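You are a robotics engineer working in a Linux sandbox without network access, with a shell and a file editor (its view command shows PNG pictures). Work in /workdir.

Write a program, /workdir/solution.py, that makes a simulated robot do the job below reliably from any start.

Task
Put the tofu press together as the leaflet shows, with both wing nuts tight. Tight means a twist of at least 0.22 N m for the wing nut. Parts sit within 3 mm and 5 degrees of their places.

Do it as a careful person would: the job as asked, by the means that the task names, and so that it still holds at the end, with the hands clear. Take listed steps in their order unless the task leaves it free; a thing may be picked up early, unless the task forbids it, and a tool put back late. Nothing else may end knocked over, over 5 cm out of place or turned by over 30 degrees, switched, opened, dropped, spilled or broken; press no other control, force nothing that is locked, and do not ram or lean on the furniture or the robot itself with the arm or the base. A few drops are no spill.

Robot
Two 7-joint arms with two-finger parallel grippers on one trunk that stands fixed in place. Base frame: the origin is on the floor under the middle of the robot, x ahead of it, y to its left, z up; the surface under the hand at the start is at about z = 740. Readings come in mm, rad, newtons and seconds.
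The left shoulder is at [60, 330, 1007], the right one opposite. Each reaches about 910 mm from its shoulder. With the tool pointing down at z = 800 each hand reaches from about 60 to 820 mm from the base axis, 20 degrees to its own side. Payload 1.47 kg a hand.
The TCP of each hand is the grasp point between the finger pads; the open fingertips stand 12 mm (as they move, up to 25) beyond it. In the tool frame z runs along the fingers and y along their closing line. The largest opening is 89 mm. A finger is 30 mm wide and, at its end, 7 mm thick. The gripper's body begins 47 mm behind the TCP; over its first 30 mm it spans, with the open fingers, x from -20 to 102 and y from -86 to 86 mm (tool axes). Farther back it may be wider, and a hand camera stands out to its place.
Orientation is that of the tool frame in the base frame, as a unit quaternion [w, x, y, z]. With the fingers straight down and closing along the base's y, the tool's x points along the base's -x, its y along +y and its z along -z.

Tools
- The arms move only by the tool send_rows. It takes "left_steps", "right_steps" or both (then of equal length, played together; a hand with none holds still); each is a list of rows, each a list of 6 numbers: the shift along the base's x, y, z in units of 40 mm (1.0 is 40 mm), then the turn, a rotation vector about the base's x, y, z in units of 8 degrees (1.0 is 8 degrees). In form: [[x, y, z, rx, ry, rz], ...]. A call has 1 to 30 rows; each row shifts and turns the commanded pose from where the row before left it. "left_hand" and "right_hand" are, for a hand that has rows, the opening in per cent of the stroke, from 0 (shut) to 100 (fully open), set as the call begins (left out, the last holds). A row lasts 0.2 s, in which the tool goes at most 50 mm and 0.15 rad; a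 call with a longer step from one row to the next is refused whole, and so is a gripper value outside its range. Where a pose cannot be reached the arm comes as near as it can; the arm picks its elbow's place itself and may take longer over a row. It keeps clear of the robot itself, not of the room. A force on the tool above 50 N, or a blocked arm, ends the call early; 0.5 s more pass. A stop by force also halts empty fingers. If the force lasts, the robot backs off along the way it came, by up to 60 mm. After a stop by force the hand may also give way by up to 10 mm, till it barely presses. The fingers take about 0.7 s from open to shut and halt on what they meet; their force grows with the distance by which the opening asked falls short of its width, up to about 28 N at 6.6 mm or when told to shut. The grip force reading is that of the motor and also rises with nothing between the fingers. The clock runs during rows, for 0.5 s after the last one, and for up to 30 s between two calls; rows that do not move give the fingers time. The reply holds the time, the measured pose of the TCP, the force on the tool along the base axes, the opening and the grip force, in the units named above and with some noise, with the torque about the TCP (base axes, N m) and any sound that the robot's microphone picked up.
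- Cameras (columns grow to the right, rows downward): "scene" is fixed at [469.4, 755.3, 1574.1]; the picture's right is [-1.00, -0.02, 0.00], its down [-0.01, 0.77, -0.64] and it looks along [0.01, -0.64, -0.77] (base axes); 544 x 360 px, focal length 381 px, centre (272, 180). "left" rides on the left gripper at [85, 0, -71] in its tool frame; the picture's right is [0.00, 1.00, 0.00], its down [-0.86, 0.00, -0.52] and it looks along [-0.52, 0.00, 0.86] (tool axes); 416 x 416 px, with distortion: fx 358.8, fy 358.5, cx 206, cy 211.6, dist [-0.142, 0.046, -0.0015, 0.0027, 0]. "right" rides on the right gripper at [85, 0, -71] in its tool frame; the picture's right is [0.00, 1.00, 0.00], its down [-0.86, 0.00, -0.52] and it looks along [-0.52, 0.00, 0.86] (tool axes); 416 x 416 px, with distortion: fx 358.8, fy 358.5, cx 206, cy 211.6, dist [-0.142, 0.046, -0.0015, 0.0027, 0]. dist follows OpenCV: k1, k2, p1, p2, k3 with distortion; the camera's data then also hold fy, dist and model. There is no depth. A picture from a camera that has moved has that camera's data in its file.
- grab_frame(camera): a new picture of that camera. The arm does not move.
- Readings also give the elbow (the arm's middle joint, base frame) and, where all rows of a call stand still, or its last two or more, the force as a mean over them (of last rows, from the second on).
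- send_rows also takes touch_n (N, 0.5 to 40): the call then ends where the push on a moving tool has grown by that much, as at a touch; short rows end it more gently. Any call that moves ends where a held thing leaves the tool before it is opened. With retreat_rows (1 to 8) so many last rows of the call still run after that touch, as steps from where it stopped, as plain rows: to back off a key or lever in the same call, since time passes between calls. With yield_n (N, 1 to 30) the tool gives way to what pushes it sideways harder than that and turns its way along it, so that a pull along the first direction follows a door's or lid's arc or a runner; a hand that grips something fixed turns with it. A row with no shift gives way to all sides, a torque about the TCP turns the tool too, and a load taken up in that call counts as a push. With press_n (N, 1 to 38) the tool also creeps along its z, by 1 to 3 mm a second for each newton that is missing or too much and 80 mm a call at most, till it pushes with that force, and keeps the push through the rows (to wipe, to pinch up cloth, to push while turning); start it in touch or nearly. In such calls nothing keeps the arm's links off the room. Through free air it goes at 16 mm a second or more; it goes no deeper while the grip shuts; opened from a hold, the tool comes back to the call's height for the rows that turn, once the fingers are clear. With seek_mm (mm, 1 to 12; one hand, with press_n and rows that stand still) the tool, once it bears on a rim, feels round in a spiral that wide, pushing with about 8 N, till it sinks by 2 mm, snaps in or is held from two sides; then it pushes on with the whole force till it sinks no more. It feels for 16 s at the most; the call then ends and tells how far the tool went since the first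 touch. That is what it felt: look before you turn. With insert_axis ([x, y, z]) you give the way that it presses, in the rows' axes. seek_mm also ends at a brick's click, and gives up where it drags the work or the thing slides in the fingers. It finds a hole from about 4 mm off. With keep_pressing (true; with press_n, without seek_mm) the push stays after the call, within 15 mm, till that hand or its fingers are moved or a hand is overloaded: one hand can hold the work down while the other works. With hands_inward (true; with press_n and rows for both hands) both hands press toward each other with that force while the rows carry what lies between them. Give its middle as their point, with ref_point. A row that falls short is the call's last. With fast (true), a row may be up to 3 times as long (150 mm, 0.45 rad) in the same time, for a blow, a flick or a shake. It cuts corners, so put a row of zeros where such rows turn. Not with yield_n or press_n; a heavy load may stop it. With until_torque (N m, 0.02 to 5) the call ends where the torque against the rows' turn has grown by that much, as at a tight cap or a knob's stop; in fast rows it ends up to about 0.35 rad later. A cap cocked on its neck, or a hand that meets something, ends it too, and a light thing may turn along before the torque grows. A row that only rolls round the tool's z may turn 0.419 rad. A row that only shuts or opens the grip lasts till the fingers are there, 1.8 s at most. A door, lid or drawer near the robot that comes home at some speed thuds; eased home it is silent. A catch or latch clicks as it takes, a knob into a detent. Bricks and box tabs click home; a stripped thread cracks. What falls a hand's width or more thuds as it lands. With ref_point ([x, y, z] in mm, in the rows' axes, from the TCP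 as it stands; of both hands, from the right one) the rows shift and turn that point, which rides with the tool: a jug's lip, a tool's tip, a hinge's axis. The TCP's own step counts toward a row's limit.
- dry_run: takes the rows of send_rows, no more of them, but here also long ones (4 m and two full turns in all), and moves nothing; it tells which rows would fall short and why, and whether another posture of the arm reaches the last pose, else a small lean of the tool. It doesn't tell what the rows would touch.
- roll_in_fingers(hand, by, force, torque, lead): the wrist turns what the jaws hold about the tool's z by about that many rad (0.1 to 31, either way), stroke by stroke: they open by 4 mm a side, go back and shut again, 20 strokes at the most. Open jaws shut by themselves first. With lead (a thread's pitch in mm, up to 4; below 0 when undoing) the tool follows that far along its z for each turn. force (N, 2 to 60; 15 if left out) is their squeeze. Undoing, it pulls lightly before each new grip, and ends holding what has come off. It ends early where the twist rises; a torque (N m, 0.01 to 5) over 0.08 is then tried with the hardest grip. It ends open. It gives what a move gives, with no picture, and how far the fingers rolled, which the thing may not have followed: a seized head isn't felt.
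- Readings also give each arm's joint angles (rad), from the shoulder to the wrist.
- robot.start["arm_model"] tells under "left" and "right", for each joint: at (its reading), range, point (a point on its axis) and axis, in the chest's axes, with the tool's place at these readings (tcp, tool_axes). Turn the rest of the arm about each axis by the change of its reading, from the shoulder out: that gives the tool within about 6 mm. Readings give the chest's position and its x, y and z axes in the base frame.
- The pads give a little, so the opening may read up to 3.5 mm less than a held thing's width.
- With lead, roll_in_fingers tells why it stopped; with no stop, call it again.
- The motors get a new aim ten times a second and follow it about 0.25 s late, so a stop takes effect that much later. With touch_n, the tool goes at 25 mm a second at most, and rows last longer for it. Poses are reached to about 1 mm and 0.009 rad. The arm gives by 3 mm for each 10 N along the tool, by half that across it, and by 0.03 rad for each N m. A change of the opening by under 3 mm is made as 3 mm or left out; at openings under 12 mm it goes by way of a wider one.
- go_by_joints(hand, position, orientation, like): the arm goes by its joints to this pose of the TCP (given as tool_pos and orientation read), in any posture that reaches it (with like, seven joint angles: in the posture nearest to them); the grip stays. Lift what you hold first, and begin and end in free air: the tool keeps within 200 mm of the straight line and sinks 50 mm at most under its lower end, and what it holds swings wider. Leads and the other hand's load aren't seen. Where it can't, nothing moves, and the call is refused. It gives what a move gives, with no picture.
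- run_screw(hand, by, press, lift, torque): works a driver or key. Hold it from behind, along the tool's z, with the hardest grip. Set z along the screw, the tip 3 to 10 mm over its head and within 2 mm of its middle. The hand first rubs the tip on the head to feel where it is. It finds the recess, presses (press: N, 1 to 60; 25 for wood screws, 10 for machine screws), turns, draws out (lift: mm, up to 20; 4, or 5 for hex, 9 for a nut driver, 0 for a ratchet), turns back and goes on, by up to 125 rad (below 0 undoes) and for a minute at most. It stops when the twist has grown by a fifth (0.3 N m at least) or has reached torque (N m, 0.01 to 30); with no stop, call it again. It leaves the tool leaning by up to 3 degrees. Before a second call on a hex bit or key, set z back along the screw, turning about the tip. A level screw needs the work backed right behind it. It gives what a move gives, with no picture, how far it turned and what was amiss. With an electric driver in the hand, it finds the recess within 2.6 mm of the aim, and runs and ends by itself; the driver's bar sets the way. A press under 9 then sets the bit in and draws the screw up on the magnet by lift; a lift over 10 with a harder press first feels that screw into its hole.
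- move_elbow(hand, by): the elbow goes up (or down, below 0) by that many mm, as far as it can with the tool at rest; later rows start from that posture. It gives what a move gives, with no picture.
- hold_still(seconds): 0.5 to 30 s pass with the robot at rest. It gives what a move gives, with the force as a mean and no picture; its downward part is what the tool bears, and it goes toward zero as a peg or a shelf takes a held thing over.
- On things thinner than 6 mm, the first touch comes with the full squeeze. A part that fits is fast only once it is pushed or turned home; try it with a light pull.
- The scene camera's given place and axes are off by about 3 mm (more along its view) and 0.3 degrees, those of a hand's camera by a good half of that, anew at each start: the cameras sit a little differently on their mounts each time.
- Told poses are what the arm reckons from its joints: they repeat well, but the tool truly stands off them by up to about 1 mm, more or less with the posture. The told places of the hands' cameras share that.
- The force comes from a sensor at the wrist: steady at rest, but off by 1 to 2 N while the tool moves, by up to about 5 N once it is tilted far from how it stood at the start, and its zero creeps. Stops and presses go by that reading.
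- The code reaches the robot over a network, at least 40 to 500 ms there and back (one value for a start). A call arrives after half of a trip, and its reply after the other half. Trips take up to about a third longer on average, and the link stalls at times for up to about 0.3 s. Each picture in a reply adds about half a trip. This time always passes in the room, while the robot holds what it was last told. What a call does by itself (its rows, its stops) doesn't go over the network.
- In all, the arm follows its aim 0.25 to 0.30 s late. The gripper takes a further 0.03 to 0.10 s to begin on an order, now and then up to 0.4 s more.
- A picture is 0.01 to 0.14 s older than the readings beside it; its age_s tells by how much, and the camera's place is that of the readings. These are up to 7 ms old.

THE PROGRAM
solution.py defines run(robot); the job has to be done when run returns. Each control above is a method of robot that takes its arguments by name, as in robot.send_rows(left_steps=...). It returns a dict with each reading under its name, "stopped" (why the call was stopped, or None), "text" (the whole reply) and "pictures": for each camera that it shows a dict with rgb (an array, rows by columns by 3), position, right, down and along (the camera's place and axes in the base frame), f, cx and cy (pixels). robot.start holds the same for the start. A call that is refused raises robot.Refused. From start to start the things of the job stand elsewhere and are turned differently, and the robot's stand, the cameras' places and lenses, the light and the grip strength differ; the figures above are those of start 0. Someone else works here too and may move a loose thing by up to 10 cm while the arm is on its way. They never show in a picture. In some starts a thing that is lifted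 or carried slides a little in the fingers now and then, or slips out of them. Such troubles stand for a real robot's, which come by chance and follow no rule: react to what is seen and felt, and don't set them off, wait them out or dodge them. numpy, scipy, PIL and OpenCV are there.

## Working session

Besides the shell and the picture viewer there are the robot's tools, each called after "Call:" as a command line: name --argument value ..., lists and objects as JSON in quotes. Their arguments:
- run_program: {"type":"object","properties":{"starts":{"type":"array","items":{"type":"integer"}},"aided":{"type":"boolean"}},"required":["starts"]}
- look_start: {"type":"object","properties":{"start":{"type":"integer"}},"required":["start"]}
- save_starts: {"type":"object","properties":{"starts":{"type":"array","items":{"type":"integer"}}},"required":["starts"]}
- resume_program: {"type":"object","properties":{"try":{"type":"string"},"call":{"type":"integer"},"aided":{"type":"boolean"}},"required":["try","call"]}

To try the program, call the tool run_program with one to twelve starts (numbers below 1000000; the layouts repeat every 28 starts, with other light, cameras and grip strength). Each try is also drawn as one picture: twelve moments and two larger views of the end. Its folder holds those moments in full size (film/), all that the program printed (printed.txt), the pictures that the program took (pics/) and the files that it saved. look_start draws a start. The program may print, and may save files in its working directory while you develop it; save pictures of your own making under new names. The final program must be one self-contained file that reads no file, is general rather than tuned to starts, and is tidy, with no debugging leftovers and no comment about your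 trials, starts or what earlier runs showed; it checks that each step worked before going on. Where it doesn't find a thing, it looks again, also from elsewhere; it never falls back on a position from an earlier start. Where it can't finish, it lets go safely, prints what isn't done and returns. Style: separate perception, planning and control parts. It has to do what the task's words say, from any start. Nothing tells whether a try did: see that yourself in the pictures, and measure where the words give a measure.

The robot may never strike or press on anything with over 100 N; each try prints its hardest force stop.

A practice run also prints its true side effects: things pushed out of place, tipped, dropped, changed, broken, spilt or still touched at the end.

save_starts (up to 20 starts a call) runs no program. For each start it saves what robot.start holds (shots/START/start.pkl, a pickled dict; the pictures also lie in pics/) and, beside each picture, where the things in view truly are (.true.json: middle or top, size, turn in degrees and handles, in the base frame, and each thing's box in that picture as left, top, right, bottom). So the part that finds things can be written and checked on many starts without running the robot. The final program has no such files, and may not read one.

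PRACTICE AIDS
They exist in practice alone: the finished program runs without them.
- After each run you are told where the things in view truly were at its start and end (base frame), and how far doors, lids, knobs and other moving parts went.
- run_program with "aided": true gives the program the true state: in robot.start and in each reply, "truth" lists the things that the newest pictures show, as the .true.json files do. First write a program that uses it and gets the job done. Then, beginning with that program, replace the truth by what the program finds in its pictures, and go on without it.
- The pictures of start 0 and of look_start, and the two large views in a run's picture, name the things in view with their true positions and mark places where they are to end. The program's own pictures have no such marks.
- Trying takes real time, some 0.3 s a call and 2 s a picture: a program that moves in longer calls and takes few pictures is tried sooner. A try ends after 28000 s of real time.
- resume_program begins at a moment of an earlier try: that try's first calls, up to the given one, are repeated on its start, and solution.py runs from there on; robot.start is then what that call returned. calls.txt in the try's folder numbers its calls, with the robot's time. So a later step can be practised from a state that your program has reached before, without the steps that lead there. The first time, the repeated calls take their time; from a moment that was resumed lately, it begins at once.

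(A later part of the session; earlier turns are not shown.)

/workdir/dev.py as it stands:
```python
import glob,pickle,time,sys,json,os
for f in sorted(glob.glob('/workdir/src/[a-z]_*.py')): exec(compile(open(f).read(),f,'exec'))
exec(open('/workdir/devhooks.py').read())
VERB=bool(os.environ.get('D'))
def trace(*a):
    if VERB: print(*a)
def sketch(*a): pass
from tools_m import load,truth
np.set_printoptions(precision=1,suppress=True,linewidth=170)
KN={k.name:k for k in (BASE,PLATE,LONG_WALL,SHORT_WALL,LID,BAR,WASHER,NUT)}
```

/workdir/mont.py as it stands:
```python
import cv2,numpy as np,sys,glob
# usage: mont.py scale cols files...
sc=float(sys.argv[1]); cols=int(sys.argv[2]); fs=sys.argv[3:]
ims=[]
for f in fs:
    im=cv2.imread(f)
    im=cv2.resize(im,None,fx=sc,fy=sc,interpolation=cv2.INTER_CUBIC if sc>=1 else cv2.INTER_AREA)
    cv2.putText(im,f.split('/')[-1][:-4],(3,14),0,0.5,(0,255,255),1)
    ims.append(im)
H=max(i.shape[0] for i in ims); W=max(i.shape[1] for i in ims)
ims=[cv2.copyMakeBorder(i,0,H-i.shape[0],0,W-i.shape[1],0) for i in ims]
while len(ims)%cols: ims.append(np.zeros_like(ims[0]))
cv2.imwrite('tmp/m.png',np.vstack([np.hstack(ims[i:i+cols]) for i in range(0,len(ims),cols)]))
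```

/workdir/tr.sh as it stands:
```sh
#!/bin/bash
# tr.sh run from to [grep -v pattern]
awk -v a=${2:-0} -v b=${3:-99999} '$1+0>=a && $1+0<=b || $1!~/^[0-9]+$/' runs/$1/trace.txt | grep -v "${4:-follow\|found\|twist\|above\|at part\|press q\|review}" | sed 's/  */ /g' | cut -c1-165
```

```bash
cd /workdir && ./tr.sh 017_start22 0 1100 "found\|above\|at part\|press q\|review\|held q\|confirm\|twist"
```

```text
3 base ([552.4 2.5 774.6] 0.96 0.79 806)
32 bases [550.7 -0.0 775.6] [550.6 -0.6 776.0] ([-2.7 -0.7 -2.6 0.0 -0.0 0.0] [-0.9 -0.7 0.5 -0.0 0.2 0.1])
32 drain plate SEAT left cost 8.1 [505.7 294.5 765.1] tilt 0.34 lean 0.34 0.03 w 58 skew 0 firm True to [550.7 -0.3 779.8] 0.03
38 gripped 58.1 58 (0.00 -0.10 0.30)
55 left -0.06 [-0.3 0.1 0.1 0.2 0.2 -0.1]
59 seated? q 0.90 322 [-0.1 -0.3 -0.1 -0.2 -0.0 0.1]
59 long wall SEAT left cost 1.8 [595.8 294.5 787.8] tilt 0.12 lean 0.12 0.01 w 10 skew 0 firm True to [515.6 -0.5 802.0] 0.01
68 gripped 10.1 10 (-0.50 0.20 0.50)
80 follow [-4.3 -3.2 9.7] [8.2 3.9 -0.3] [0.0 0.1 -0.1] [0.1 -0.3 -0.1]
86 touch [-4.3 -2.9 7.2] [8.1 3.7 -0.3] [-0.9 0.3 2.1] [1.7 0.0 0.0]
94 side [-4.4 0.5 6.0] [8.5 4.0 -0.1] [-0.5 -2.1 0.5] [0.0 0.4 2.0]
95 STOP stopped in row 2 (left hand): the force on the tool passed its limit at 50 N (the readings are from after the stop); the commanded pose is now the measured o
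95 follow [-4.5 1.1 6.1] [8.3 4.0 -0.3] [0.1 -0.3 -0.2] [0.0 -0.9 0.0]
96 follow [-4.1 -0.0 4.6] [0.4 3.9 0.1] [0.0 0.1 -0.5] [0.1 -0.1 0.1]
109 end [3.8 -0.1 5.2] [0.4 3.9 0.1] [-0.0 -0.2 -0.1] [0.2 -0.5 0.1]
110 follow [3.5 0.3 4.7] [0.3 1.9 -0.0] [-1.0 -0.7 1.8] [-1.6 -0.9 -0.1]
111 follow [5.5 -0.4 4.7] [0.4 1.2 0.2] [-0.1 -0.4 0.2] [-0.2 -0.3 -0.1]
111 left 6.7 [-0.2 -6.2 -6.7 1.2 -0.4 -0.2]
119 slid q 0.24 382 [-0.1 -0.2 -4.5 -0.3 -8.0 0.0]
119 TROUBLE the long wall is not held as it should be
138 guess long wall [417.0 296.0 788.0] q 0.88 p 0.88 n 1025
138 long wall SEAT left cost 2.6 [675.9 294.6 787.8] tilt 0.08 lean 0.08 0.05 w 10 skew 0 firm True to [515.5 -0.1 801.7] 0.05
145 gripped 10.1 10 (-0.30 0.00 0.50)
157 follow [-4.6 -3.5 9.2] [8.1 4.0 -0.0] [-0.6 0.0 0.1] [0.9 -0.4 -0.2]
163 touch [-4.0 -3.5 7.1] [8.1 3.7 -0.1] [-1.3 0.2 2.4] [2.4 -0.2 -0.2]
170 side [-4.1 0.3 5.7] [8.2 3.8 0.0] [0.2 -1.3 0.2] [0.6 -0.3 0.9]
171 follow [-3.8 -0.2 3.9] [8.0 3.9 -0.0] [-0.4 0.0 -0.2] [0.5 -0.4 -0.1]
172 follow [-4.5 -0.2 2.3] [0.1 4.1 0.0] [-0.5 0.0 0.1] [0.8 -0.3 0.0]
179 end [-0.8 -0.6 2.2] [0.1 4.3 0.0] [-2.7 0.7 0.8] [-0.7 0.0 -0.3]
180 follow [-0.6 -0.5 0.6] [0.1 1.2 0.1] [-3.6 0.5 1.3] [0.0 -0.2 -0.1]
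181 follow [-0.1 -0.4 -0.5] [0.1 0.4 0.1] [-1.6 0.1 0.8] [0.3 -0.1 0.1]
181 left 0.25 [0.2 -0.1 -0.2 0.4 -0.1 -0.1]
185 seated? q 0.84 449 [0.0 0.4 0.2 -0.0 -0.0 0.1]
185 long wall SEAT left cost 3.6 [417.4 295.7 788.0] tilt 0.03 lean 0.03 0.06 w 10 skew 0 firm True to [585.8 0.1 801.8] 0.06
191 gripped 10.1 10 (0.20 -0.20 0.90)
203 follow [-4.0 -3.4 9.4] [8.4 3.8 0.1] [-0.3 -0.4 0.3] [0.7 0.5 0.1]
209 touch [-3.9 -3.3 7.4] [8.4 3.5 0.1] [-0.9 -0.4 1.9] [2.2 0.5 0.2]
219 side [-3.7 2.6 6.9] [8.6 3.8 0.6] [-0.3 -2.2 0.2] [0.1 -0.3 0.8]
220 follow [-4.8 2.5 4.4] [8.7 4.3 0.6] [0.1 -1.2 0.4] [0.0 -0.1 0.4]
221 follow [-4.5 2.0 4.4] [0.6 4.3 0.5] [-0.5 -0.2 -0.2] [0.9 0.1 0.1]
234 end [3.0 1.8 4.6] [0.6 4.3 0.5] [-0.5 -0.3 -0.3] [1.0 0.2 0.0]
235 follow [4.6 1.6 4.1] [0.9 2.3 0.5] [-0.7 -0.7 1.3] [-0.2 -0.4 0.5]
236 follow [5.0 0.8 2.3] [0.5 1.3 0.4] [1.2 -0.1 3.4] [-2.3 0.3 -0.1]
236 left 4.6 [0.5 -5.9 -4.6 1.3 0.5 -0.4]
244 slid q 0.39 322 [3.0 -0.0 -5.9 0.5 -6.6 0.2]
248 slid q 0.80 303 [-0.7 0.1 -6.2 0.1 -4.4 -0.1]
254 follow [-4.0 -3.4 9.4] [8.2 4.2 0.1] [-0.3 -0.4 -0.4] [0.7 0.5 0.0]
259 touch [-4.2 -3.5 7.7] [8.3 3.8 0.1] [-1.1 -0.6 2.4] [2.6 1.0 0.0]
270 side [-4.3 3.2 6.6] [8.2 4.2 0.1] [-0.6 -0.5 -0.4] [1.1 0.5 0.1]
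271 follow [-5.2 2.6 4.3] [8.3 4.5 0.2] [-0.1 -0.5 0.9] [0.0 0.4 0.2]
272 follow [-5.4 3.4 3.3] [0.3 4.7 -0.0] [-0.3 -1.0 0.1] [0.5 1.2 -0.2]
285 end [3.0 2.9 3.0] [0.3 4.9 -0.0] [-0.4 -0.6 0.5] [0.2 1.1 -0.5]
286 follow [3.7 2.4 5.2] [0.2 3.5 -0.3] [-0.8 -0.7 1.8] [-1.2 0.7 0.1]
287 follow [4.9 1.8 5.7] [0.4 2.8 -0.4] [-0.1 -0.7 1.5] [1.2 1.4 -0.3]
287 left 10.7 [2.6 -6.7 -10.7 2.8 0.4 0.4]
304 follow [-4.2 -2.8 9.5] [8.0 4.0 0.5] [-0.7 -0.2 0.2] [1.5 0.4 0.2]
310 touch [-4.0 -2.9 6.5] [8.1 3.9 0.4] [-1.1 -0.7 1.7] [2.5 0.7 -0.2]
316 side [-3.8 -0.3 5.7] [8.1 4.0 0.2] [-0.3 -2.2 -0.1] [1.5 -0.1 -1.5]
317 follow [-4.2 -0.2 3.7] [8.0 4.0 0.3] [-0.7 -2.0 0.1] [1.8 0.2 -1.4]
318 follow [-4.0 -1.0 3.3] [-0.0 3.8 -0.0] [-0.5 -0.5 0.2] [1.3 0.7 -0.2]
326 end [0.2 -1.1 3.2] [0.1 4.1 -0.1] [-2.7 -1.2 0.6] [1.1 0.5 -0.6]
327 follow [0.5 -1.0 1.6] [0.0 1.3 -0.1] [-4.3 -0.3 1.4] [0.7 0.6 0.3]
328 follow [0.7 -1.0 -0.5] [-0.0 0.1 -0.1] [-4.5 -0.7 2.4] [1.7 0.3 -0.2]
328 left -0.39 [-0.9 -0.8 0.4 0.1 -0.0 0.1]
332 seated? q 0.84 350 [0.5 -0.7 -0.2 -0.2 -0.1 -0.0]
332 short wall SEAT right cost 1.5 [525.4 -245.0 779.8] tilt 0.07 lean 0.07 0.08 w 10 skew 0 firm True to [550.2 -0.1 810.2] 0.08
340 gripped 10.1 10 (0.20 0.20 1.3)
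356 left 0.66 [-0.3 -0.7 -0.7 -0.1 0.1 -0.2]
360 seated? q 0.83 265 [0.8 -0.1 -0.1 0.1 0.1 0.0]
360 short wall SEAT right cost 16.1 [675.6 -245.3 779.8] tilt 0.18 lean 30.0 30.0 w 10 skew 0 firm True to [550.6 78.6 810.0] 0.02
367 gripped 10.1 10 (0.20 0.40 0.30)
382 left -0.17 [-0.2 -0.2 0.2 -0.2 -0.0 0.1]
386 seated? q 0.85 270 [0.5 0.0 -0.1 0.1 -0.1 0.1]
399 short wall SEAT right cost 17.8 [600.9 -245.4 779.8] tilt 0.13 lean 30.0 30.0 w 10 skew 0 firm True to [550.9 -77.7 809.7] 0.05
406 gripped 10.1 10 (-0.10 0.00 0.50)
420 left -0.17 [-0.1 -0.3 0.2 0.1 0.1 0.1]
424 seated? q 0.87 272 [0.4 -0.4 -0.0 0.0 0.1 -0.1]
424 pressing lid SEAT right cost 1.4 [502.7 -386.6 791.0] tilt 0.21 lean 0.21 0.05 w 20 skew 0 firm True to [550.6 -38.7 820.8] 0.05
434 guess pressing lid [503.0 -389.0 791.0] q 0.05 p -0.98 n 606
434 TROUBLE the pressing lid is not where it was
436 pressing lid SEAT right cost 2.2 [594.5 -355.7 790.7] tilt 0.37 lean 0.37 0.05 w 20 skew 0 firm True to [550.6 -38.7 820.8] 0.05
443 gripped 19.9 20 (-0.20 0.30 0.20)
458 left 0.41 [0.1 -0.5 -0.4 0.0 0.1 -0.1]
462 seated? q 0.66 193 [0.0 0.2 -0.1 0.1 0.1 0.1]
462 pressing lid SEAT right cost 3.3 [666.5 -404.3 790.8] tilt 0.24 lean 0.24 0.08 w 20 skew 0 firm True to [550.4 39.6 820.3] 0.08
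473 gripped 19.9 20 (-0.10 0.40 0.50)
487 left 0.30 [-0.1 -0.5 -0.3 -0.3 -0.1 0.1]
491 seated? q 0.62 191 [-0.0 0.1 0.0 0.1 -0.0 -0.0]
491 press bar SEAT left cost 8.8 [675.7 -0.3 762.9] tilt 0.18 lean 0.18 0.08 w 30 skew 0 firm True to [550.4 0.6 866.7] 0.08
499 gripped 30.0 30 (0.40 -0.40 0.80)
514 left 0.71 [-0.7 -0.0 -0.7 0.0 -0.1 0.2]
518 seated? q 0.86 368 [0.0 -0.8 0.1 -0.2 -0.0 -0.0]
527 inspect nylon washer [413.5 -146.6 757.8] ((0 0.77 0.70) (0 0.78 0.70) (19 0.45 0.64) (19 0.44 0.63))
536 inspect nylon washer [428.5 -244.6 757.8] ((0 0.76 0.71) (0 0.77 0.71) (17 0.45 0.63) (19 0.40 0.59))
536 nylon washer SEAT right cost 11.5 [428.5 -244.6 757.8] tilt 0.06 lean 0.06 0.02 w 24.5 skew 0 firm True to [550.3 -125.1 879.9] 0.02
543 gripped 25.0 24.5 (-0.30 0.50 0.30)
548 slid q 0.54 95 [-1.1 -0.2 -0.6 0.2 2.7 -1.9]
557 left 0.83 [0.3 -0.0 -0.8 -0.2 0.2 -0.1]
561 seated? q 0.79 118 [-0.1 0.3 0.0 0.3 -0.4 -0.0]
561 nylon washer SEAT left cost 12.7 [413.5 -146.6 757.8] tilt 0.04 lean 0.04 0.06 w 24.5 skew 0 firm True to [550.9 125.4 879.9] 0.06
568 gripped 25.0 24.5 (0.30 -0.70 1.3)
581 left 1.5 [-0.0 0.0 -1.5 -0.2 0.1 -0.2]
585 seated? q 0.77 116 [-0.2 -0.7 0.1 0.3 0.9 -0.0]
594 inspect wing nut [455.5 -299.9 764.7] ((0 0.79 0.81) (0 0.79 0.81) (0 0.79 0.81) (0 0.79 0.81))
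601 inspect wing nut [401.0 -90.1 761.5] ((90 0.77 0.86) (90 0.77 0.86) (90 0.77 0.86) (79 0.47 0.70))
601 wing nut SEAT right cost 5.7 [455.5 -299.9 764.7] tilt 0.03 lean 0.03 0.06 w 15.5 skew 0 firm True to [550.9 -125.1 895.2] 0.06
607 gripped 16.0 15.5 (-0.40 0.50 0.30)
621 left 7.7 [0.2 0.5 -7.7 -0.2 0.1 0.1]
623 turned 6.5 (-1.0 -4.2 4.2) 0.03
625 pulled True 6.6 (0.10 -0.10 -0.10)
628 seated? q 0.72 159 [-0.7 0.1 6.3 0.0 -0.1 -1.2]
630 seated? q 0.74 189 [-0.4 0.1 6.3 0.6 0.3 -1.2]
634 stroke 92.6 False 0 False (-2.0 -4.2 1.6) 0.03 41.7
638 stroke 177.7 False 0 False (-1.8 -3.6 1.6) 0.03 41.7
642 stroke 179.3 False 0 False (-2.2 -3.6 1.5) 0.03 41.7
646 stroke 180 False 0 False (-1.7 -3.3 1.3) 0.03 42.1
650 stroke 180 False 0 False (-2.4 -3.6 1.5) 0.04 42.1
654 stroke 179.9 False 0 False (-2.6 -3.8 1.4) 0.03 42.1
658 stroke 180 False 0 False (-1.1 -3.1 0.20) 0.03 42.1
662 stroke 180 False 0 False (-2.0 -3.1 0.10) 0.02 42.1
666 stroke 129.5 False 0 False (0.00 -2.5 0.50) 0.02 42.1
668 wing nut DOWN left cost 47.9 [401.0 -90.1 761.5] tilt 90.2 lean 45.0 29.2 w 41 skew 0 firm True to [611.1 299.7 766.4] 16.0
682 gripped 13.7 41 (0.10 -2.4 3.9)
682 TROUBLE the fingers closed to 14 mm on the wing nut
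695 inspect wing nut [414.9 -92.1 761.0] ((87 0.16 -0.35) (90 0.64 0.56) (90 0.75 0.57) (68 0.35 0.27))
695 wing nut DOWN right cost 59.3 [414.9 -92.1 761.0] tilt 89.9 lean 25.0 40.9 w 41 skew 0 firm True to [446.1 299.8 769.8] 24.0
698 TROUBLE the right hand was stopped 4 mm and 13 degrees from its aim
700 wing nut DOWN right cost 62.2 [414.9 -92.1 761.0] tilt 89.9 lean 25.0 40.9 w 41 skew 0 firm True to [446.1 299.8 770.1] 24.0
714 gripped 41.3 41 (0.50 0.30 1.9)
716 TROUBLE the right hand was stopped 109 mm and 36 degrees from its aim
732 guess wing nut [445.0 -241.0 765.0] q 0.82 p 0.82 n 598
740 inspect wing nut [445.0 -240.9 764.7] ((0 0.80 0.87) (0 0.80 0.87) (0 0.80 0.87) (0 0.80 0.87))
740 wing nut SEAT left cost 12.5 [445.0 -240.9 764.7] tilt 0.09 lean 0.09 0.08 w 15.5 skew 0 firm True to [550.7 125.5 894.8] 0.08
748 gripped 16.0 15.5 (0.70 -1.1 0.40)
758 left 7.7 [0.2 -0.2 -7.7 -0.1 0.0 -0.2]
760 turned 6.7 (0.20 -0.40 3.0) 0.02
762 pulled True 6.7 (0.30 -0.90 -0.10)
765 seated? q 0.66 164 [-0.2 0.4 6.8 -0.1 -0.0 -55.6]
767 seated? q 0.75 198 [-0.1 0.3 6.7 0.5 -0.7 -55.3]
776 stroke 93.0 False 0 False (0.50 -0.80 0.30) -0.01 41.7
780 stroke 176.2 False 0 False (-0.70 -3.7 0.10) 0.04 41.7
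784 stroke 179.3 False 0 False (-3.2 -1.6 0.20) 0.02 41.7
788 stroke 180 False 0 False (-1.7 -3.1 0.20) 0.02 41.7
792 stroke 180 False 0 False (-1.3 -2.9 0.20) 0.02 41.7
796 stroke 180 False 0 False (-2.0 -2.4 0.10) 0.02 42.1
800 stroke 180 False 0 False (-1.4 -2.4 0.40) 0.01 42.1
804 stroke 180 False 0 False (0.90 -1.5 -2.4) -0.03 42.1
808 stroke 180 False 0 False (-1.2 -3.0 0.00) -0.03 42.1
812 stroke 80.5 False 0 False (0.10 -0.80 0.30) -0.04 42.1
816 seated? q 0.73 207 [-0.2 0.3 1.1 0.2 -0.3 -46.6]
823 stroke 101.6 False 0 False (-3.1 0.40 1.3) 0.02 41.7
827 stroke 78.4 False 0 False (-2.2 0.80 0.70) 0.02 41.7
832 seated? q 0.73 198 [-0.6 0.4 1.3 -0.0 -0.0 -43.8]
837 stroke 180 False 0 False (-0.70 -2.7 -0.10) 0.01 41.7
842 seated? q 0.73 196 [-0.2 0.3 0.7 0.2 0.1 -46.1]
846 stroke 101.5 False 0 False (-4.2 -1.5 0.60) 0.03 41.7
850 stroke 78.5 False 0 False (0.40 -0.60 -0.20) -0.03 41.7
855 seated? q 0.75 186 [-0.6 0.4 0.5 -0.3 0.2 -43.5]
861 stroke 180 False 0 False (0.60 -2.7 0.00) 0.03 41.7
868 seated? q 0.73 198 [-0.4 0.3 0.1 0.2 -0.2 -46.2]
872 STOP stopped in row 3 (left hand): the torque grew by the amount asked; the commanded pose is now the measured one
887 stroke 10.3 True 30 False (1.1 -0.90 -0.10) 0.18 41.7
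891 STOP stopped in row 2 (left hand): the torque grew by the amount asked; the commanded pose is now the measured one
906 stroke 0.80 True 30 False (0.10 -0.60 2.4) 0.06 15.2
908 TROUBLE the fingers missed the wings
915 seated? q 0.40 166 [-0.2 0.2 -0.3 0.2 -0.1 42.5]
919 TROUBLE the fingers missed the wings
926 seated? q 0.35 207 [-0.2 -0.0 -0.4 0.5 -0.2 39.9]
931 TROUBLE the fingers missed the wings
938 seated? q 0.35 196 [-0.2 0.1 -0.4 0.3 -0.0 40.3]
942 TROUBLE the fingers missed the wings
949 seated? q 0.35 198 [-0.2 0.1 -0.6 0.3 -0.0 40.5]
957 TROUBLE the fingers missed the wings
964 seated? q 0.38 200 [-0.3 -0.0 -0.6 0.5 -0.3 16.9]
970 TROUBLE the fingers missed the wings
977 seated? q 0.32 196 [0.1 0.2 -0.5 0.3 -0.1 19.2]
983 TROUBLE the fingers missed the wings
990 seated? q 0.33 196 [-0.1 0.2 -0.6 0.3 -0.1 19.3]
996 TROUBLE the fingers missed the wings
1003 seated? q 0.33 196 [-0.3 0.2 -0.6 0.4 0.0 19.1]
1007 TROUBLE the fingers missed the wings
1014 seated? q 0.32 196 [-0.4 0.1 -0.5 0.3 -0.1 18.9]
1022 TROUBLE the fingers missed the wings
```

```bash
cd /workdir && ls runs/017_start22/k0[0-3]*; ./tr.sh 017_start22 185 332 "above\|at part\|review\|confirm\|twist\|follow\|touch\|side\|end"; cat t_zoom.py rec.py t_log.py
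```

```text
runs/017_start22/k0035_confirm.jpg
runs/017_start22/k0046_align.jpg
runs/017_start22/k0049_align.jpg
runs/017_start22/k0059_seated.jpg
runs/017_start22/k0064_confirm.jpg
runs/017_start22/k0075_align.jpg
runs/017_start22/k0078_align.jpg
runs/017_start22/k0119_align.jpg
runs/017_start22/k0138_review.jpg
runs/017_start22/k0141_confirm.jpg
runs/017_start22/k0152_align.jpg
runs/017_start22/k0155_align.jpg
runs/017_start22/k0185_seated.jpg
runs/017_start22/k0188_confirm.jpg
runs/017_start22/k0198_align.jpg
runs/017_start22/k0201_align.jpg
runs/017_start22/k0244_align.jpg
runs/017_start22/k0248_align.jpg
runs/017_start22/k0252_align.jpg
runs/017_start22/k0295_align.jpg
runs/017_start22/k0298_align.jpg
runs/017_start22/k0301_align.jpg
runs/017_start22/k0332_seated.jpg
runs/017_start22/k0337_confirm.jpg
runs/017_start22/k0347_align.jpg
runs/017_start22/k0350_align.jpg
runs/017_start22/k0360_seated.jpg
runs/017_start22/k0364_confirm.jpg
runs/017_start22/k0373_align.jpg
runs/017_start22/k0376_align.jpg
runs/017_start22/k0386_seated.jpg
runs/017_start22/k0393_review.jpg
runs/017_start22/k0399_review.jpg
185 press q 0.87 [0.1 0.1 -0.3 -0.0 0.0 -0.0]
185 seated? q 0.84 449 [0.0 0.4 0.2 -0.0 -0.0 0.1]
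185 long wall SEAT left cost 3.6 [417.4 295.7 788.0] tilt 0.03 lean 0.03 0.06 w 10 skew 0 firm True to [585.8 0.1 801.8] 0.06
191 gripped 10.1 10 (0.20 -0.20 0.90)
198 press q 0.80 [-0.0 -0.0 0.2 0.0 -0.1 -0.0]
198 held q 0.83 349 [-0.3 -0.7 -0.3 -0.3 0.0 -0.1] 2
201 press q 0.78 [-0.1 0.1 0.0 -0.0 -0.0 -0.0]
201 held q 0.83 299 [0.1 -0.1 -0.1 0.2 -0.1 0.1] 2
236 left 4.6 [0.5 -5.9 -4.6 1.3 0.5 -0.4]
244 press q 0.82 [-0.4 -0.1 0.3 -0.0 0.0 -0.0]
244 held q 0.20 373 [0.3 0.0 0.5 0.1 -0.2 0.3] 2
244 slid q 0.39 322 [3.0 -0.0 -5.9 0.5 -6.6 0.2]
248 press q 0.79 [-0.1 0.2 -0.0 -0.0 -0.0 -0.0]
248 held q 0.49 288 [-0.4 0.0 -1.4 0.0 -1.3 0.0] 2
248 slid q 0.80 303 [-0.7 0.1 -6.2 0.1 -4.4 -0.1]
252 press q 0.78 [0.1 -0.1 -0.1 -0.0 -0.0 0.0]
252 held q 0.78 295 [0.3 -0.2 0.0 -0.1 -0.2 -0.1] 2
287 left 10.7 [2.6 -6.7 -10.7 2.8 0.4 0.4]
295 press q 0.80 [0.1 -0.2 -0.2 0.1 0.0 0.1]
295 held q 0.58 299 [1.0 0.0 -3.4 -0.0 -1.9 0.1] 2
298 press q 0.75 [-0.1 0.2 0.2 -0.0 -0.0 -0.0]
298 held q 0.80 291 [-0.0 -0.1 -2.2 -0.1 -1.1 -0.1] 2
301 press q 0.76 [-0.1 -0.1 0.0 0.0 0.0 -0.0]
301 held q 0.78 294 [-0.1 0.2 0.5 0.1 0.1 0.1] 2
328 left -0.39 [-0.9 -0.8 0.4 0.1 -0.0 0.1]
332 press q 0.76 [-0.1 0.1 -0.3 -0.0 -0.0 0.0]
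332 seated? q 0.84 350 [0.5 -0.7 -0.2 -0.2 -0.1 -0.0]
332 short wall SEAT right cost 1.5 [525.4 -245.0 779.8] tilt 0.07 lean 0.07 0.08 w 10 skew 0 firm True to [550.2 -0.1 810.2] 0.08
from rec import *
def zoom(v,placed,centre,half=80,sc=4,k=0):
    im=cv2.resize(v.image[...,::-1].astype(np.uint8),None,fx=sc,fy=sc,interpolation=cv2.INTER_CUBIC)
    for i,(sh,T) in enumerate(placed[:k+1]):
        m=EdgeMatch(sh,T,v,Solids(placed[:i]+placed[i+1:]),1.5)
        for u,s in zip(v.project(apply(T,m.local)),m.support): cv2.circle(im,tuple(((u+.5)*sc-.5).round().astype(int)),1,(255,0,0) if s>.5 else (0,0,255),-1)
    im=cv2.copyMakeBorder(im,*[half*sc]*4,0); c=np.clip(v.project(centre),0,479).astype(int)*sc
    return im[c[1]:c[1]+2*half*sc,c[0]:c[0]+2*half*sc]
if __name__=='__main__':
    R=Rec(sys.argv[1]); half=int(sys.argv[2]); ims=[]
    for n in map(int,sys.argv[3:]):
        P=R.placed(n); ims.append(zoom(R.view(n),P,P[0][1][:3,3],half,max(1,320//half)))
    cv2.imwrite('tmp/m.png',np.hstack(ims))
from dev import *
def stream(f):
    out=[]
    if not os.path.exists(f): return out
    with open(f,'rb') as h:
        while True:
            try: out.append(pickle.load(h))
            except EOFError: return out
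def tool_of(r,side):
    w,x,y,z=r[side+'_orientation']; return pose(r[side+'_tool_pos'],Rotation.from_quat([x,y,z,w]).as_matrix())
class Rec:
    def __init__(s,run):
        s.dir=glob.glob(f'runs/{run}')[0]; s.pics={r[0]:r for r in stream(s.dir+'/pictures.pkl')}; s.fits={r[0]:r for r in stream(s.dir+'/fits.pkl')}; s.L={}
        s.err={}
        for n,r in s.fits.items():
            if n in s.pics: s.err[s.pics[n][1]]=r[2][-1]
        for n in sorted(s.pics)[:13]: s.view(n)
    def view(s,n):
        _,side,p,r,_=s.pics[n]; p=dict(p); p['rgb']=cv2.imdecode(p['rgb'],1); T=tool_of(r,side)
        if side not in s.L: s.L[side]=Lens(p,T); s.L[side].error=s.err.get(side,np.zeros(6))
        return View(s.L[side],p,T,r[side+'_gripper_width'])
    def placed(s,n): return [(KN[k].shape,T) for k,T in s.fits[n][3]]
import sys
from rec import *
L=stream(glob.glob('runs/'+sys.argv[1])[0]+'/log.pkl')
for n,c,arg,r in L:
    if int(sys.argv[2])<=n<=int(sys.argv[3]):
        s='left' if 'left_steps' in arg or arg.get('hand')=='left' else 'right'
        rows=np.array(arg.get(s+'_steps',[[0]*6])); T=tool_of(r,s)
        print(n,s[0],len(rows),(rows.sum(0)*[40,40,40,8,8,8]).round(1).tolist(),'->',T[:3,3].round(1).tolist(),'F',r[s+'_ft_force'],'T',r[s+'_ft_torque'],'w',r[s+'_gripper_width'],r[s+'_finger_force'],'t%.1f'%r['time'],(r['stopped'] or '')[11:60], {k:v for k,v in arg.items() if 'steps' not in k})
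```

```bash
cd /workdir && cat src/f_read.py
```

```text
PLANE_STEP = 4.0


def plane_map(views, material, height):
    """How much each cell of a level plane looks like this material, and the cells' places."""
    cells = np.stack(np.meshgrid(np.arange(100, 1200, PLANE_STEP), np.arange(-800, 800, PLANE_STEP)), -1)
    points = np.dstack([cells, np.full(cells.shape[:2], height)])
    total, count = 0, 0
    for view in views:
        seen = view.at(view.lens.valid & ~view.outline([view.fingers], 3), points)
        total, count = total + seen * (view.at(view.share(material), points) / 255), count + seen
    return total / np.maximum(count, 1), cells


def largest_patch(mask):
    labels, count = ndimage.label(mask)
    return labels == 1 + np.argmax(np.bincount(labels.ravel())[1:]) if count else mask


def level_pose(T, z):
    return pose([*T[:2, 3], z], turn(Z, heading(T)))


def read_mat(scene, views):
    share, cells = plane_map(views, "mat", scene.table_z + MAT_THICKNESS)
    patch = largest_patch(ndimage.binary_closing(ndimage.binary_opening(share > 0.4, iterations=2), iterations=4))
    centre, sides, yaw = cv2.minAreaRect(cells[patch].astype(np.float32))
    guess = pose([*centre, scene.table_z + MAT_THICKNESS], turn(Z, yaw + 90 * (sides[1] > sides[0])))
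    fit = adjust([Fit(MAT, guess, doubt((20, 20, 0.1), (0.01, 0.01, 3)))], views, scene.things(), (14, 8, 5, 3, 2))
    scene.mat = level_pose(fit.pose, guess[2, 3])


def read_leaflet(scene, views):
    """Wall off the leaflet: a large white patch beyond the mat, which leans back from its foot."""
    share, cells = plane_map(views, "white", scene.table_z)
    local = apply(inv(scene.mat), np.dstack([cells, 0 * share]))
    beyond = (np.abs(local[..., :2]) > np.add(MAT_HALF, 15)).any(2) & (cells[..., 0] > scene.mat[0, 3])
    printed = share + plane_map(views, "dark", scene.table_z)[0] * ndimage.binary_dilation(share > 0.7, iterations=8)
    patch = largest_patch(ndimage.binary_opening(beyond & (printed > 0.55), iterations=4))
    if patch.sum() * PLANE_STEP ** 2 < 4000:
        return
    hull = cv2.approxPolyDP(cv2.convexHull(cells[patch].astype(np.float32)), 5, True)[:, 0].astype(float)
    sides = np.roll(hull, -1, 0) - hull
    middles = hull + sides / 2
    foot = np.argmax(-sides[:, 1] * np.exp((hull[:, 0].min() - middles[:, 0]) / 60))
    frame = pose([*middles[foot], scene.table_z], turn(Z, 90 + np.degrees(np.arctan2(*sides[foot, ::-1]))))
    half = max(np.linalg.norm(sides[foot]) / 2 + 40, 210)
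    scene.walls.append((Shape().box([-3, -half, 0], [200, half, LEAFLET_HEIGHT]), frame @ pose(R=turn(Y, 20))))


def resting(kind, T, ground):
    """A belief in the pose of a part that lies near T: level and on the ground if it seems so."""
    up = np.argmax(np.abs(T[2, :3]))
    axis = T[:3, up] * np.sign(T[2, up])
    flat = angle(axis, Z) < (9 if kind.small else 4) and (up == 2 or not kind.small)
    guess = pose(T[:3, 3], swing(axis, Z) @ T[:3, :3]) if flat else T
    points = apply(guess, kind.skin)
    drop = (points[:, 2] - ground(points[:, :2])).min()
    if abs(drop) > 4:
        return T, doubt(4, 6)
    return raised(guess, -drop), doubt((4, 4, 0.3), (0.3, 0.3, 8)) if flat else doubt((4, 4, 1), 8)


def anchored(views, slack=0.7):
    """Slacks that keep the first view in place and let the others come to agree with it."""
    return np.r_[0.01, np.full(len(views) - 1, slack)]


def showing(views, part):
    return [view for view in views if view.at(view.lens.valid, part.pose[:3, 3])]


def refit(scene, part, views, start=None, reaches=(7, 4, 2.5, 1.5)):
    """Fit a loose part anew, from where it was last seen or from another start."""
    known, ground, slack = scene.things([part]) + scene.floor(), scene.ground(), 0.4 if len(views) > 1 else 0.01
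    fit = Fit(part.kind.shape, *resting(part.kind, part.pose if start is None else start, ground))
    adjust([fit], views, known, reaches[:-1], slack)
    fit = Fit(part.kind.shape, *resting(part.kind, fit.pose, ground), start=fit.pose)
    adjust([fit], views, known, reaches[-2:], slack)
    fit.purity = Search(part.kind, views, scene.things([part]), ground).purity(fit.pose)
    return fit


def believable(kind, fit):
    quality, purity = {NUT: (0.4, 0.15), WASHER: (0.45, 0.4)}.get(kind, (0.58, 0.5))
    return fit.quality > quality and fit.purity > purity and fit.count > 50


def candidates(scene, kind, askew, views, middle, reach):
    """Fits of a kind's shape near a middle that are believable and keep out of the known things."""
    known, ground, fits = scene.things() + scene.walls, scene.ground(), []
    for perch in (0, 9, 18) if askew else kind.perches:
        search = Search(kind, views, known, lambda spots: ground(spots) + perch, askew)
        fits += [fit for fit in search.run(middle[:2] - reach, middle[:2] + reach, 10) if believable(kind, fit)]
    return fits


def read_parts(scene, zones, kinds, askew=False):
    """Search zones (views, middle, reach) for the parts of these kinds that are not yet known."""
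    count = None
    while count != len(scene.parts):
        count = len(scene.parts)
        for kind in filter(scene.missing, kinds):
            fits = [(fit, zone[0]) for zone in zones for fit in candidates(scene, kind, askew, *zone)]
            for fit, views in sorted(fits, key=lambda pair: -pair[0].quality * pair[0].purity ** 0.3):
                if scene.missing(kind) and scene.has_room(kind, fit.pose):
                    fit.purity = Search(kind, views, scene.things() + scene.walls, None).purity(fit.pose)
                    trace('   found', kind.name, fit.pose[:3, 3].round(), 'q %.2f p %.2f n %d' % (fit.quality, fit.purity, fit.count))  #DEV
                    if believable(kind, fit):
                        scene.parts.append(Part(kind, fit.pose))


def read_racks(scene):
    """Parts that lie as they are handed out stand in racks, which stay behind."""
    for part in scene.parts:
        if part.kind in (PLATE, LONG_WALL, SHORT_WALL) and abs(part.pose[2, 2]) > 0.99:
            scene.racks.append((rack_shape(part.kind), level_pose(part.pose, part.pose[2, 3])))


def calibrate(scene, views):
    """Find how a camera sits on its tool, and the base's place, from views of things at rest."""
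    base = Fit(BASE.shape, scene.base, doubt((5, 5, 3), (0.05, 0.05, 2)))
    large = [p for p in scene.parts if not p.kind.small]
    adjust([base] + [Fit(p.kind.shape, p.pose, doubt(3, 2)) for p in large], views,
           scene.things([BASE] + large), (8, 6, 4, 3, 2, 1.5), calibrate=True)
    for view in views:
        view.place()
    return base


def press_fits(scene, start, apart=None):
    """Beliefs in the base near a start and in all that sits on it, but for one part."""
    base = Fit(BASE.shape, level_pose(start, scene.table_z + BASE_TOP), doubt((3, 3, 0.7), (0.15, 0.15, 1)))
    return [base] + [Fit(part.kind.shape, base.guess @ part.on_base, doubt(0.5, 0.4), carrier=base)
                     for part in scene.seated() if part is not apart]


def fit_press(scene, views, start, held, apart):
    """How well the press fits near a start, and where."""
    fits, known = press_fits(scene, start, apart), scene.things([BASE, *set(scene.seated()) - {apart}])
    base = adjust(fits, views, known + list(held), (9, 6, 4, 2.5, 1.5), anchored(views))
    return sum(fit.quality * fit.count for fit in fits) / (10 + sum(fit.count for fit in fits)), base.pose


def read_press(scene, views, held=(), apart=None, starts=None):
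    """Find the press near where it was, or near one of some starts; tells whether the views bear it out."""
    quality, found = fit_press(scene, views, scene.base, held, apart)
    if quality < 0.55:
        starts = starts or [nudged(found, np.r_[x, y, 0, 0, 0, np.radians(yaw)])
                            for x, y, yaw in itertools.product((0, 6, -6), (0, 6, -6), (0, 2.5, -2.5))]
        better = max((fit_press(scene, views, start, held, apart) for start in starts), key=lambda fit: fit[0])
        quality, found = better if better[0] > quality + 0.06 else (quality, found)
    trace('   press q', quality, offset(scene.base, found) * RD)  #DEV
    if quality > 0.4:
        scene.move_base(found)
    return quality > 0.4


def read_grasp(scene, views, kind, expected):
    """Fit a held part, which may have slid in the fingers, with the press that ties a second view to the holder's."""
    R, pads = views[0].tool[:3, :3], apply(views[0].tool, 12 * Z)
    play = 1.5 if len(views) > 1 else 0.5
    belief = doubt((play, 0.3, play), (0.4, play, 3 * play if kind.small else 0.5), R)

    def fitted(start):
        fits = [Fit(kind.shape, start, belief)] + press_fits(scene, scene.base)
        adjust(fits, views, scene.things([BASE, *scene.seated()]), (7, 4, 2.5, 1.5), anchored(views))
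        return fits[:2]

    held, base = fitted(expected)
    trace('   held q', held.quality, held.count, offset(inv(views[0].tool) @ expected, inv(views[0].tool) @ held.pose) * RD, len(views))  #DEV
    if held.quality < (0.5 if len(views) > 1 else 0.3):
        loose, known = doubt((5, 0.3, 5), (0.4, 6, 10 if kind.small else 0.5), R), scene.things()
        starts = [pose(pads + R @ [aside, 0, 0] - down * Z, turn(R[:, 1], tip)) @ pose(-pads) @ expected
                  for aside, down, tip in itertools.product((0, 6, -6), range(0, 8 if kind.small else 29, 7),
                                                            (0, 6, -6, 13, -13, 20, -20, 30, -30))]
        best = max((adjust([Fit(kind.shape, T, loose)], views, known, (10, 5, 2.5), anchored(views, 0.1)) for T in starts),
                   key=lambda fit: fit.quality * min(fit.count, held.count))
        slid = fitted(best.pose)
        trace('   slid q', slid[0].quality, slid[0].count, offset(inv(views[0].tool) @ expected, inv(views[0].tool) @ slid[0].pose) * RD)  #DEV
        held, base = slid if slid[0].quality > held.quality + 0.08 else (held, base)
    return held, base


def read_seated(scene, part, views):
    """Fit a part that was put on the press: a nut may be turned otherwise, another part may be hung up."""
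    kind, known = part.kind, scene.things([BASE, part, *scene.seated()])
    if kind is NUT:
        starts = [part.pose @ pose(R=turn(Z, yaw)) for yaw in (0, 20, -20)]
    else:
        starts = [raised(part.pose, up) @ pose(R=expm(tip / kind.radius * Y))
                  for up, tip in ((0, 0), (4, 0), (4, 4), (4, -4))]
    belief = doubt((1.5, 1.5, 1), (1.2, 1.2, 10 if kind is NUT else 2))
    fits = [adjust([Fit(kind.shape, start, belief)] + press_fits(scene, scene.base, part), views, known,
                   slack=anchored(views)) for start in starts]
    return max(fits, key=lambda fit: fit.quality + 0.04 * (fit is fits[0]))


def sits_well(scene, kind, seat, T):
    """Whether a part at T is on its seat; a nut may still be anywhere along its rod."""
    place = scene.base @ seat.pose
    if kind is NUT:
        return np.linalg.norm(T[:2, 3] - place[:2, 3]) < 2.5 and T[2, 3] - place[2, 3] < 11 and angle(T[:3, 2], Z) < 8
    T = kind.nearest(T, place)
    distance, spin = gap(T, place)
    return distance < 2.7 and spin < 4.5 and np.abs(apply(T - place, kind.corners)[:, 2]).max() < 3
```

```bash
cd /workdir && python mont.py runs/017_start22/k0201_align.jpg runs/017_start22/k0244_align.jpg >/dev/null 2>&1; python - <<'E'
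import cv2,numpy as np
a=cv2.imread('/workdir/runs/017_start22/k0201_align.jpg');b=cv2.imread('/workdir/runs/017_start22/k0252_align.jpg')
cv2.imwrite('/workdir/tmp/m.png',np.vstack([a,b]))
E
python t_log.py 017_start22 86 96 | cut -c1-200; python t_log.py 017_start22 202 236 | cut -c1-170
```

```text
86 l 3 [0.0, 0.0, -0.7, 0.0, 0.0, 0.0] -> [521.1, 0.4, 846.3] F [0.3, -0.9, 2.1] T [0.17, 0.0, 0.0] w 10.1 21.4 t228.5  {}
87 l 2 [0.0, 0.0, 0.0, 0.0, 0.0, 0.0] -> [521.1, 0.5, 846.2] F [0.3, -0.9, 2.1] T [0.18, -0.02, -0.01] w 10.1 20.6 t229.8  {}
88 l 3 [0.7, -0.0, 0.0, 0.0, 0.0, 0.0] -> [521.1, 0.5, 846.2] F [0.4, -0.8, 2.1] T [0.17, -0.02, -0.01] w 10.1 21.2 t231.3  {}
89 l 3 [0.7, -0.0, 0.0, 0.0, 0.0, 0.0] -> [522.6, 0.8, 845.9] F [-0.2, 0.0, 0.5] T [0.07, -0.07, 0.01] w 10.1 21.0 t232.8  {}
90 l 3 [0.7, -0.0, 0.0, 0.0, 0.0, 0.0] -> [523.3, 0.2, 845.9] F [-0.1, 0.1, 0.5] T [0.0, -0.05, 0.01] w 10.1 20.8 t234.6  {}
91 l 3 [0.7, -0.0, 0.0, 0.0, 0.0, 0.0] -> [523.7, 1.0, 845.6] F [0.0, 0.3, 0.0] T [-0.04, -0.04, 0.01] w 10.1 20.6 t236.2  {}
92 l 3 [0.7, -0.0, 0.0, 0.0, 0.0, 0.0] -> [524.5, 0.7, 845.5] F [-0.6, 0.4, 0.0] T [-0.03, -0.05, 0.05] w 10.1 20.6 t237.7  {}
93 l 3 [0.7, -0.0, 0.0, 0.0, 0.0, 0.0] -> [524.5, 0.7, 845.5] F [-0.6, 0.5, 0.0] T [-0.04, -0.05, 0.05] w 10.1 21.3 t239.3  {}
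94 l 3 [0.7, -0.0, 0.0, 0.0, 0.0, 0.0] -> [525.4, 0.7, 845.5] F [-2.1, -0.5, 0.5] T [0.0, 0.04, 0.2] w 10.1 20.8 t240.8  {}
95 l 4 [-0.5, 0.0, -2.5, 0.0, 0.0, 0.0] -> [525.4, 0.6, 845.7] F [-0.3, 0.1, -0.2] T [0.0, -0.09, 0.0] w 10.1 21.3 t242.0 row 2 (left hand): the force on the tool passed i {'touch_n': 4}
96 l 12 [-9.4, -0.0, -0.6, -0.0, -8.0, 0.6] -> [515.5, 0.9, 844.0] F [0.1, 0.0, -0.5] T [0.01, -0.01, 0.01] w 10.1 20.6 t245.3  {'touch_n': 4}
202 l 5 [-6.2, 0.6, 2.3, -4.1, -8.2, 0.4] -> [578.2, 0.2, 860.0] F [0.3, -0.6, -0.4] T [0.11, 0.04, 0.01] w 10.1 20.6 t475.3  {'touch_n': 6}
203 l 13 [0.0, 0.0, -10.5, 0.0, 0.0, 0.0] -> [578.3, 0.3, 849.0] F [0.4, -0.3, 0.3] T [0.07, 0.05, 0.01] w 10.1 21.1 t478.8  {'touch_n': 4}
204 l 2 [0.0, 0.0, 0.0, 0.0, 0.0, 0.0] -> [578.4, 0.3, 849.3] F [0.3, -0.2, 0.4] T [0.05, 0.04, 0.01] w 10.1 20.8 t480.2  {}
205 l 3 [0.0, 0.0, -0.7, 0.0, 0.0, 0.0] -> [578.4, 0.3, 848.9] F [0.2, -0.4, 0.3] T [0.09, 0.03, 0.01] w 10.1 21.0 t481.6  {}
206 l 3 [0.0, 0.0, -0.7, 0.0, 0.0, 0.0] -> [578.2, 0.2, 847.8] F [0.2, -0.2, 0.1] T [0.06, 0.04, 0.0] w 10.1 21.0 t483.2  {}
207 l 3 [0.0, 0.0, -0.7, 0.0, 0.0, 0.0] -> [578.3, 0.1, 847.9] F [0.3, -0.3, 0.2] T [0.07, 0.04, 0.01] w 10.1 21.2 t484.8  {}
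208 l 3 [0.0, 0.0, -0.7, 0.0, 0.0, 0.0] -> [578.2, 0.1, 846.7] F [0.3, -0.5, 0.6] T [0.1, 0.05, 0.01] w 10.1 20.9 t486.4  {}
209 l 3 [0.0, 0.0, -0.7, 0.0, 0.0, 0.0] -> [578.2, 0.0, 846.4] F [0.4, -0.9, 1.9] T [0.22, 0.05, 0.02] w 10.1 20.3 t487.9  {}
210 l 2 [0.0, 0.0, 0.0, 0.0, 0.0, 0.0] -> [578.1, 0.1, 846.3] F [0.3, -1.3, 2.3] T [0.25, 0.04, 0.02] w 10.1 21.5 t489.1  {}
211 l 3 [-0.7, 0.0, -0.0, 0.0, 0.0, 0.0] -> [578.1, 0.1, 846.3] F [0.3, -1.2, 2.2] T [0.24, 0.05, 0.02] w 10.1 21.2 t490.6  {}
212 l 3 [-0.7, 0.0, -0.0, 0.0, 0.0, 0.0] -> [577.5, 0.8, 846.1] F [0.4, -0.3, 0.0] T [0.12, 0.05, 0.01] w 10.1 21.2 t492.2  {}
213 l 3 [-0.7, 0.0, -0.0, 0.0, 0.0, 0.0] -> [576.7, -0.3, 845.8] F [0.7, -0.6, 0.1] T [0.11, 0.11, 0.01] w 10.1 20.7 t493.8  {}
214 l 3 [-0.7, 0.0, -0.0, 0.0, 0.0, 0.0] -> [575.9, 0.6, 845.8] F [0.6, -0.1, -0.1] T [0.06, 0.07, 0.0] w 10.1 20.8 t495.3  {}
215 l 3 [-0.7, 0.0, -0.0, 0.0, 0.0, 0.0] -> [575.2, -0.4, 845.5] F [0.5, -0.1, -0.5] T [0.03, 0.05, 0.01] w 10.1 21.1 t496.8  {}
216 l 3 [-0.7, 0.0, -0.0, 0.0, 0.0, 0.0] -> [574.1, 0.2, 845.6] F [-0.4, -0.2, -0.6] T [0.1, 0.1, -0.06] w 10.1 20.8 t498.3  {}
217 l 3 [-0.7, 0.0, -0.0, 0.0, 0.0, 0.0] -> [573.7, 0.7, 845.7] F [0.3, -0.6, -0.2] T [0.1, 0.07, 0.0] w 10.1 20.9 t499.9  {}
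218 l 3 [-0.7, 0.0, -0.0, 0.0, 0.0, 0.0] -> [572.9, -0.1, 846.5] F [0.9, -0.2, -0.1] T [0.01, 0.03, 0.03] w 10.1 20.1 t501.5  {}
219 l 3 [-0.7, 0.0, -0.0, 0.0, 0.0, 0.0] -> [572.9, 0.6, 846.5] F [2.2, -0.3, 0.2] T [0.01, -0.03, 0.08] w 10.1 21.6 t503.0  {}
220 l 5 [0.5, -0.0, -3.4, 0.0, 0.0, 0.0] -> [572.8, 0.1, 844.8] F [1.2, 0.1, 0.4] T [0.0, -0.01, 0.04] w 10.1 21.1 t505.2 row 5 (left hand): the force on the tool changed
221 l 12 [9.4, -0.0, -0.4, 0.0, 8.0, -0.6] -> [582.7, 0.4, 844.9] F [0.2, -0.5, -0.2] T [0.09, 0.01, 0.01] w 10.1 20.5 t508.6  {'touch_n': 4}
222 l 2 [0.0, 0.0, 0.0, 0.0, 0.0, 0.0] -> [582.8, 0.4, 845.1] F [0.1, -0.5, -0.2] T [0.1, 0.0, 0.0] w 10.1 21.2 t509.9  {}
223 l 3 [0.0, 0.7, -0.0, 0.0, 0.0, 0.0] -> [582.8, 0.4, 845.1] F [0.1, -0.4, -0.2] T [0.08, 0.0, 0.0] w 10.1 20.4 t511.4  {}
224 l 3 [0.0, 0.7, -0.0, 0.0, 0.0, 0.0] -> [583.3, 1.2, 844.9] F [0.1, -0.4, -0.2] T [0.07, 0.0, 0.0] w 10.1 21.3 t512.9  {}
225 l 3 [0.0, 0.7, -0.0, 0.0, 0.0, 0.0] -> [582.8, 1.9, 844.8] F [0.2, -0.6, -0.2] T [0.1, -0.02, 0.02] w 10.1 20.2 t514.5  {}
226 l 3 [0.0, 0.7, -0.0, 0.0, 0.0, 0.0] -> [582.8, 2.6, 845.1] F [-0.1, -0.5, -0.2] T [0.09, -0.03, 0.0] w 10.1 21.0 t516.0  {}
227 l 3 [0.0, 0.7, -0.0, 0.0, 0.0, 0.0] -> [582.8, 3.9, 845.1] F [0.5, -0.6, -0.1] T [0.11, 0.05, 0.0] w 10.1 21.2 t517.5  {}
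228 l 3 [0.0, 0.7, -0.0, 0.0, 0.0, 0.0] -> [582.8, 3.9, 845.0] F [0.5, -0.7, -0.1] T [0.11, 0.05, 0.0] w 10.1 21.2 t519.0  {}
229 l 3 [0.0, 0.7, -0.0, 0.0, 0.0, 0.0] -> [583.5, 4.8, 844.3] F [0.4, -0.6, 0.0] T [0.11, 0.05, 0.0] w 10.1 21.2 t520.5  {}
230 l 3 [0.0, 0.7, -0.0, 0.0, 0.0, 0.0] -> [582.5, 5.4, 844.6] F [0.5, -0.6, 0.0] T [0.1, 0.01, 0.02] w 10.1 20.8 t522.0  {}
231 l 3 [0.0, 0.7, -0.0, 0.0, 0.0, 0.0] -> [582.9, 6.3, 844.7] F [0.3, -0.5, -0.3] T [0.08, 0.02, 0.01] w 10.1 20.6 t523.5  {}
232 l 3 [0.0, 0.7, -0.0, 0.0, 0.0, 0.0] -> [582.9, 6.3, 844.7] F [0.3, -0.4, -0.3] T [0.06, 0.03, 0.0] w 10.1 21.0 t525.0  {}
233 l 3 [0.0, 0.7, -0.0, 0.0, 0.0, 0.0] -> [583.0, 7.9, 845.1] F [0.3, -0.5, -0.2] T [0.09, 0.02, 0.0] w 10.1 20.6 t526.6  {}
234 l 3 [0.0, 0.7, -0.0, 0.0, 0.0, 0.0] -> [583.0, 7.9, 845.1] F [0.3, -0.5, -0.3] T [0.1, 0.02, 0.0] w 10.1 20.3 t528.1  {}
235 l 10 [-0.0, -2.8, -7.1, 3.0, -0.0, -0.0] -> [583.1, 7.0, 841.2] F [0.7, -0.7, 1.3] T [-0.02, -0.04, 0.05] w 10.1 20.2 t530.8 row 9 (left hand): the force on the tool 
236 l 7 [-0.0, -1.2, -4.7, 1.0, -0.0, 0.0] -> [584.0, 6.3, 837.7] F [0.1, 1.2, 3.4] T [-0.23, 0.03, -0.01] w 10.1 20.4 t533.1  {'touch_n': 4}
```

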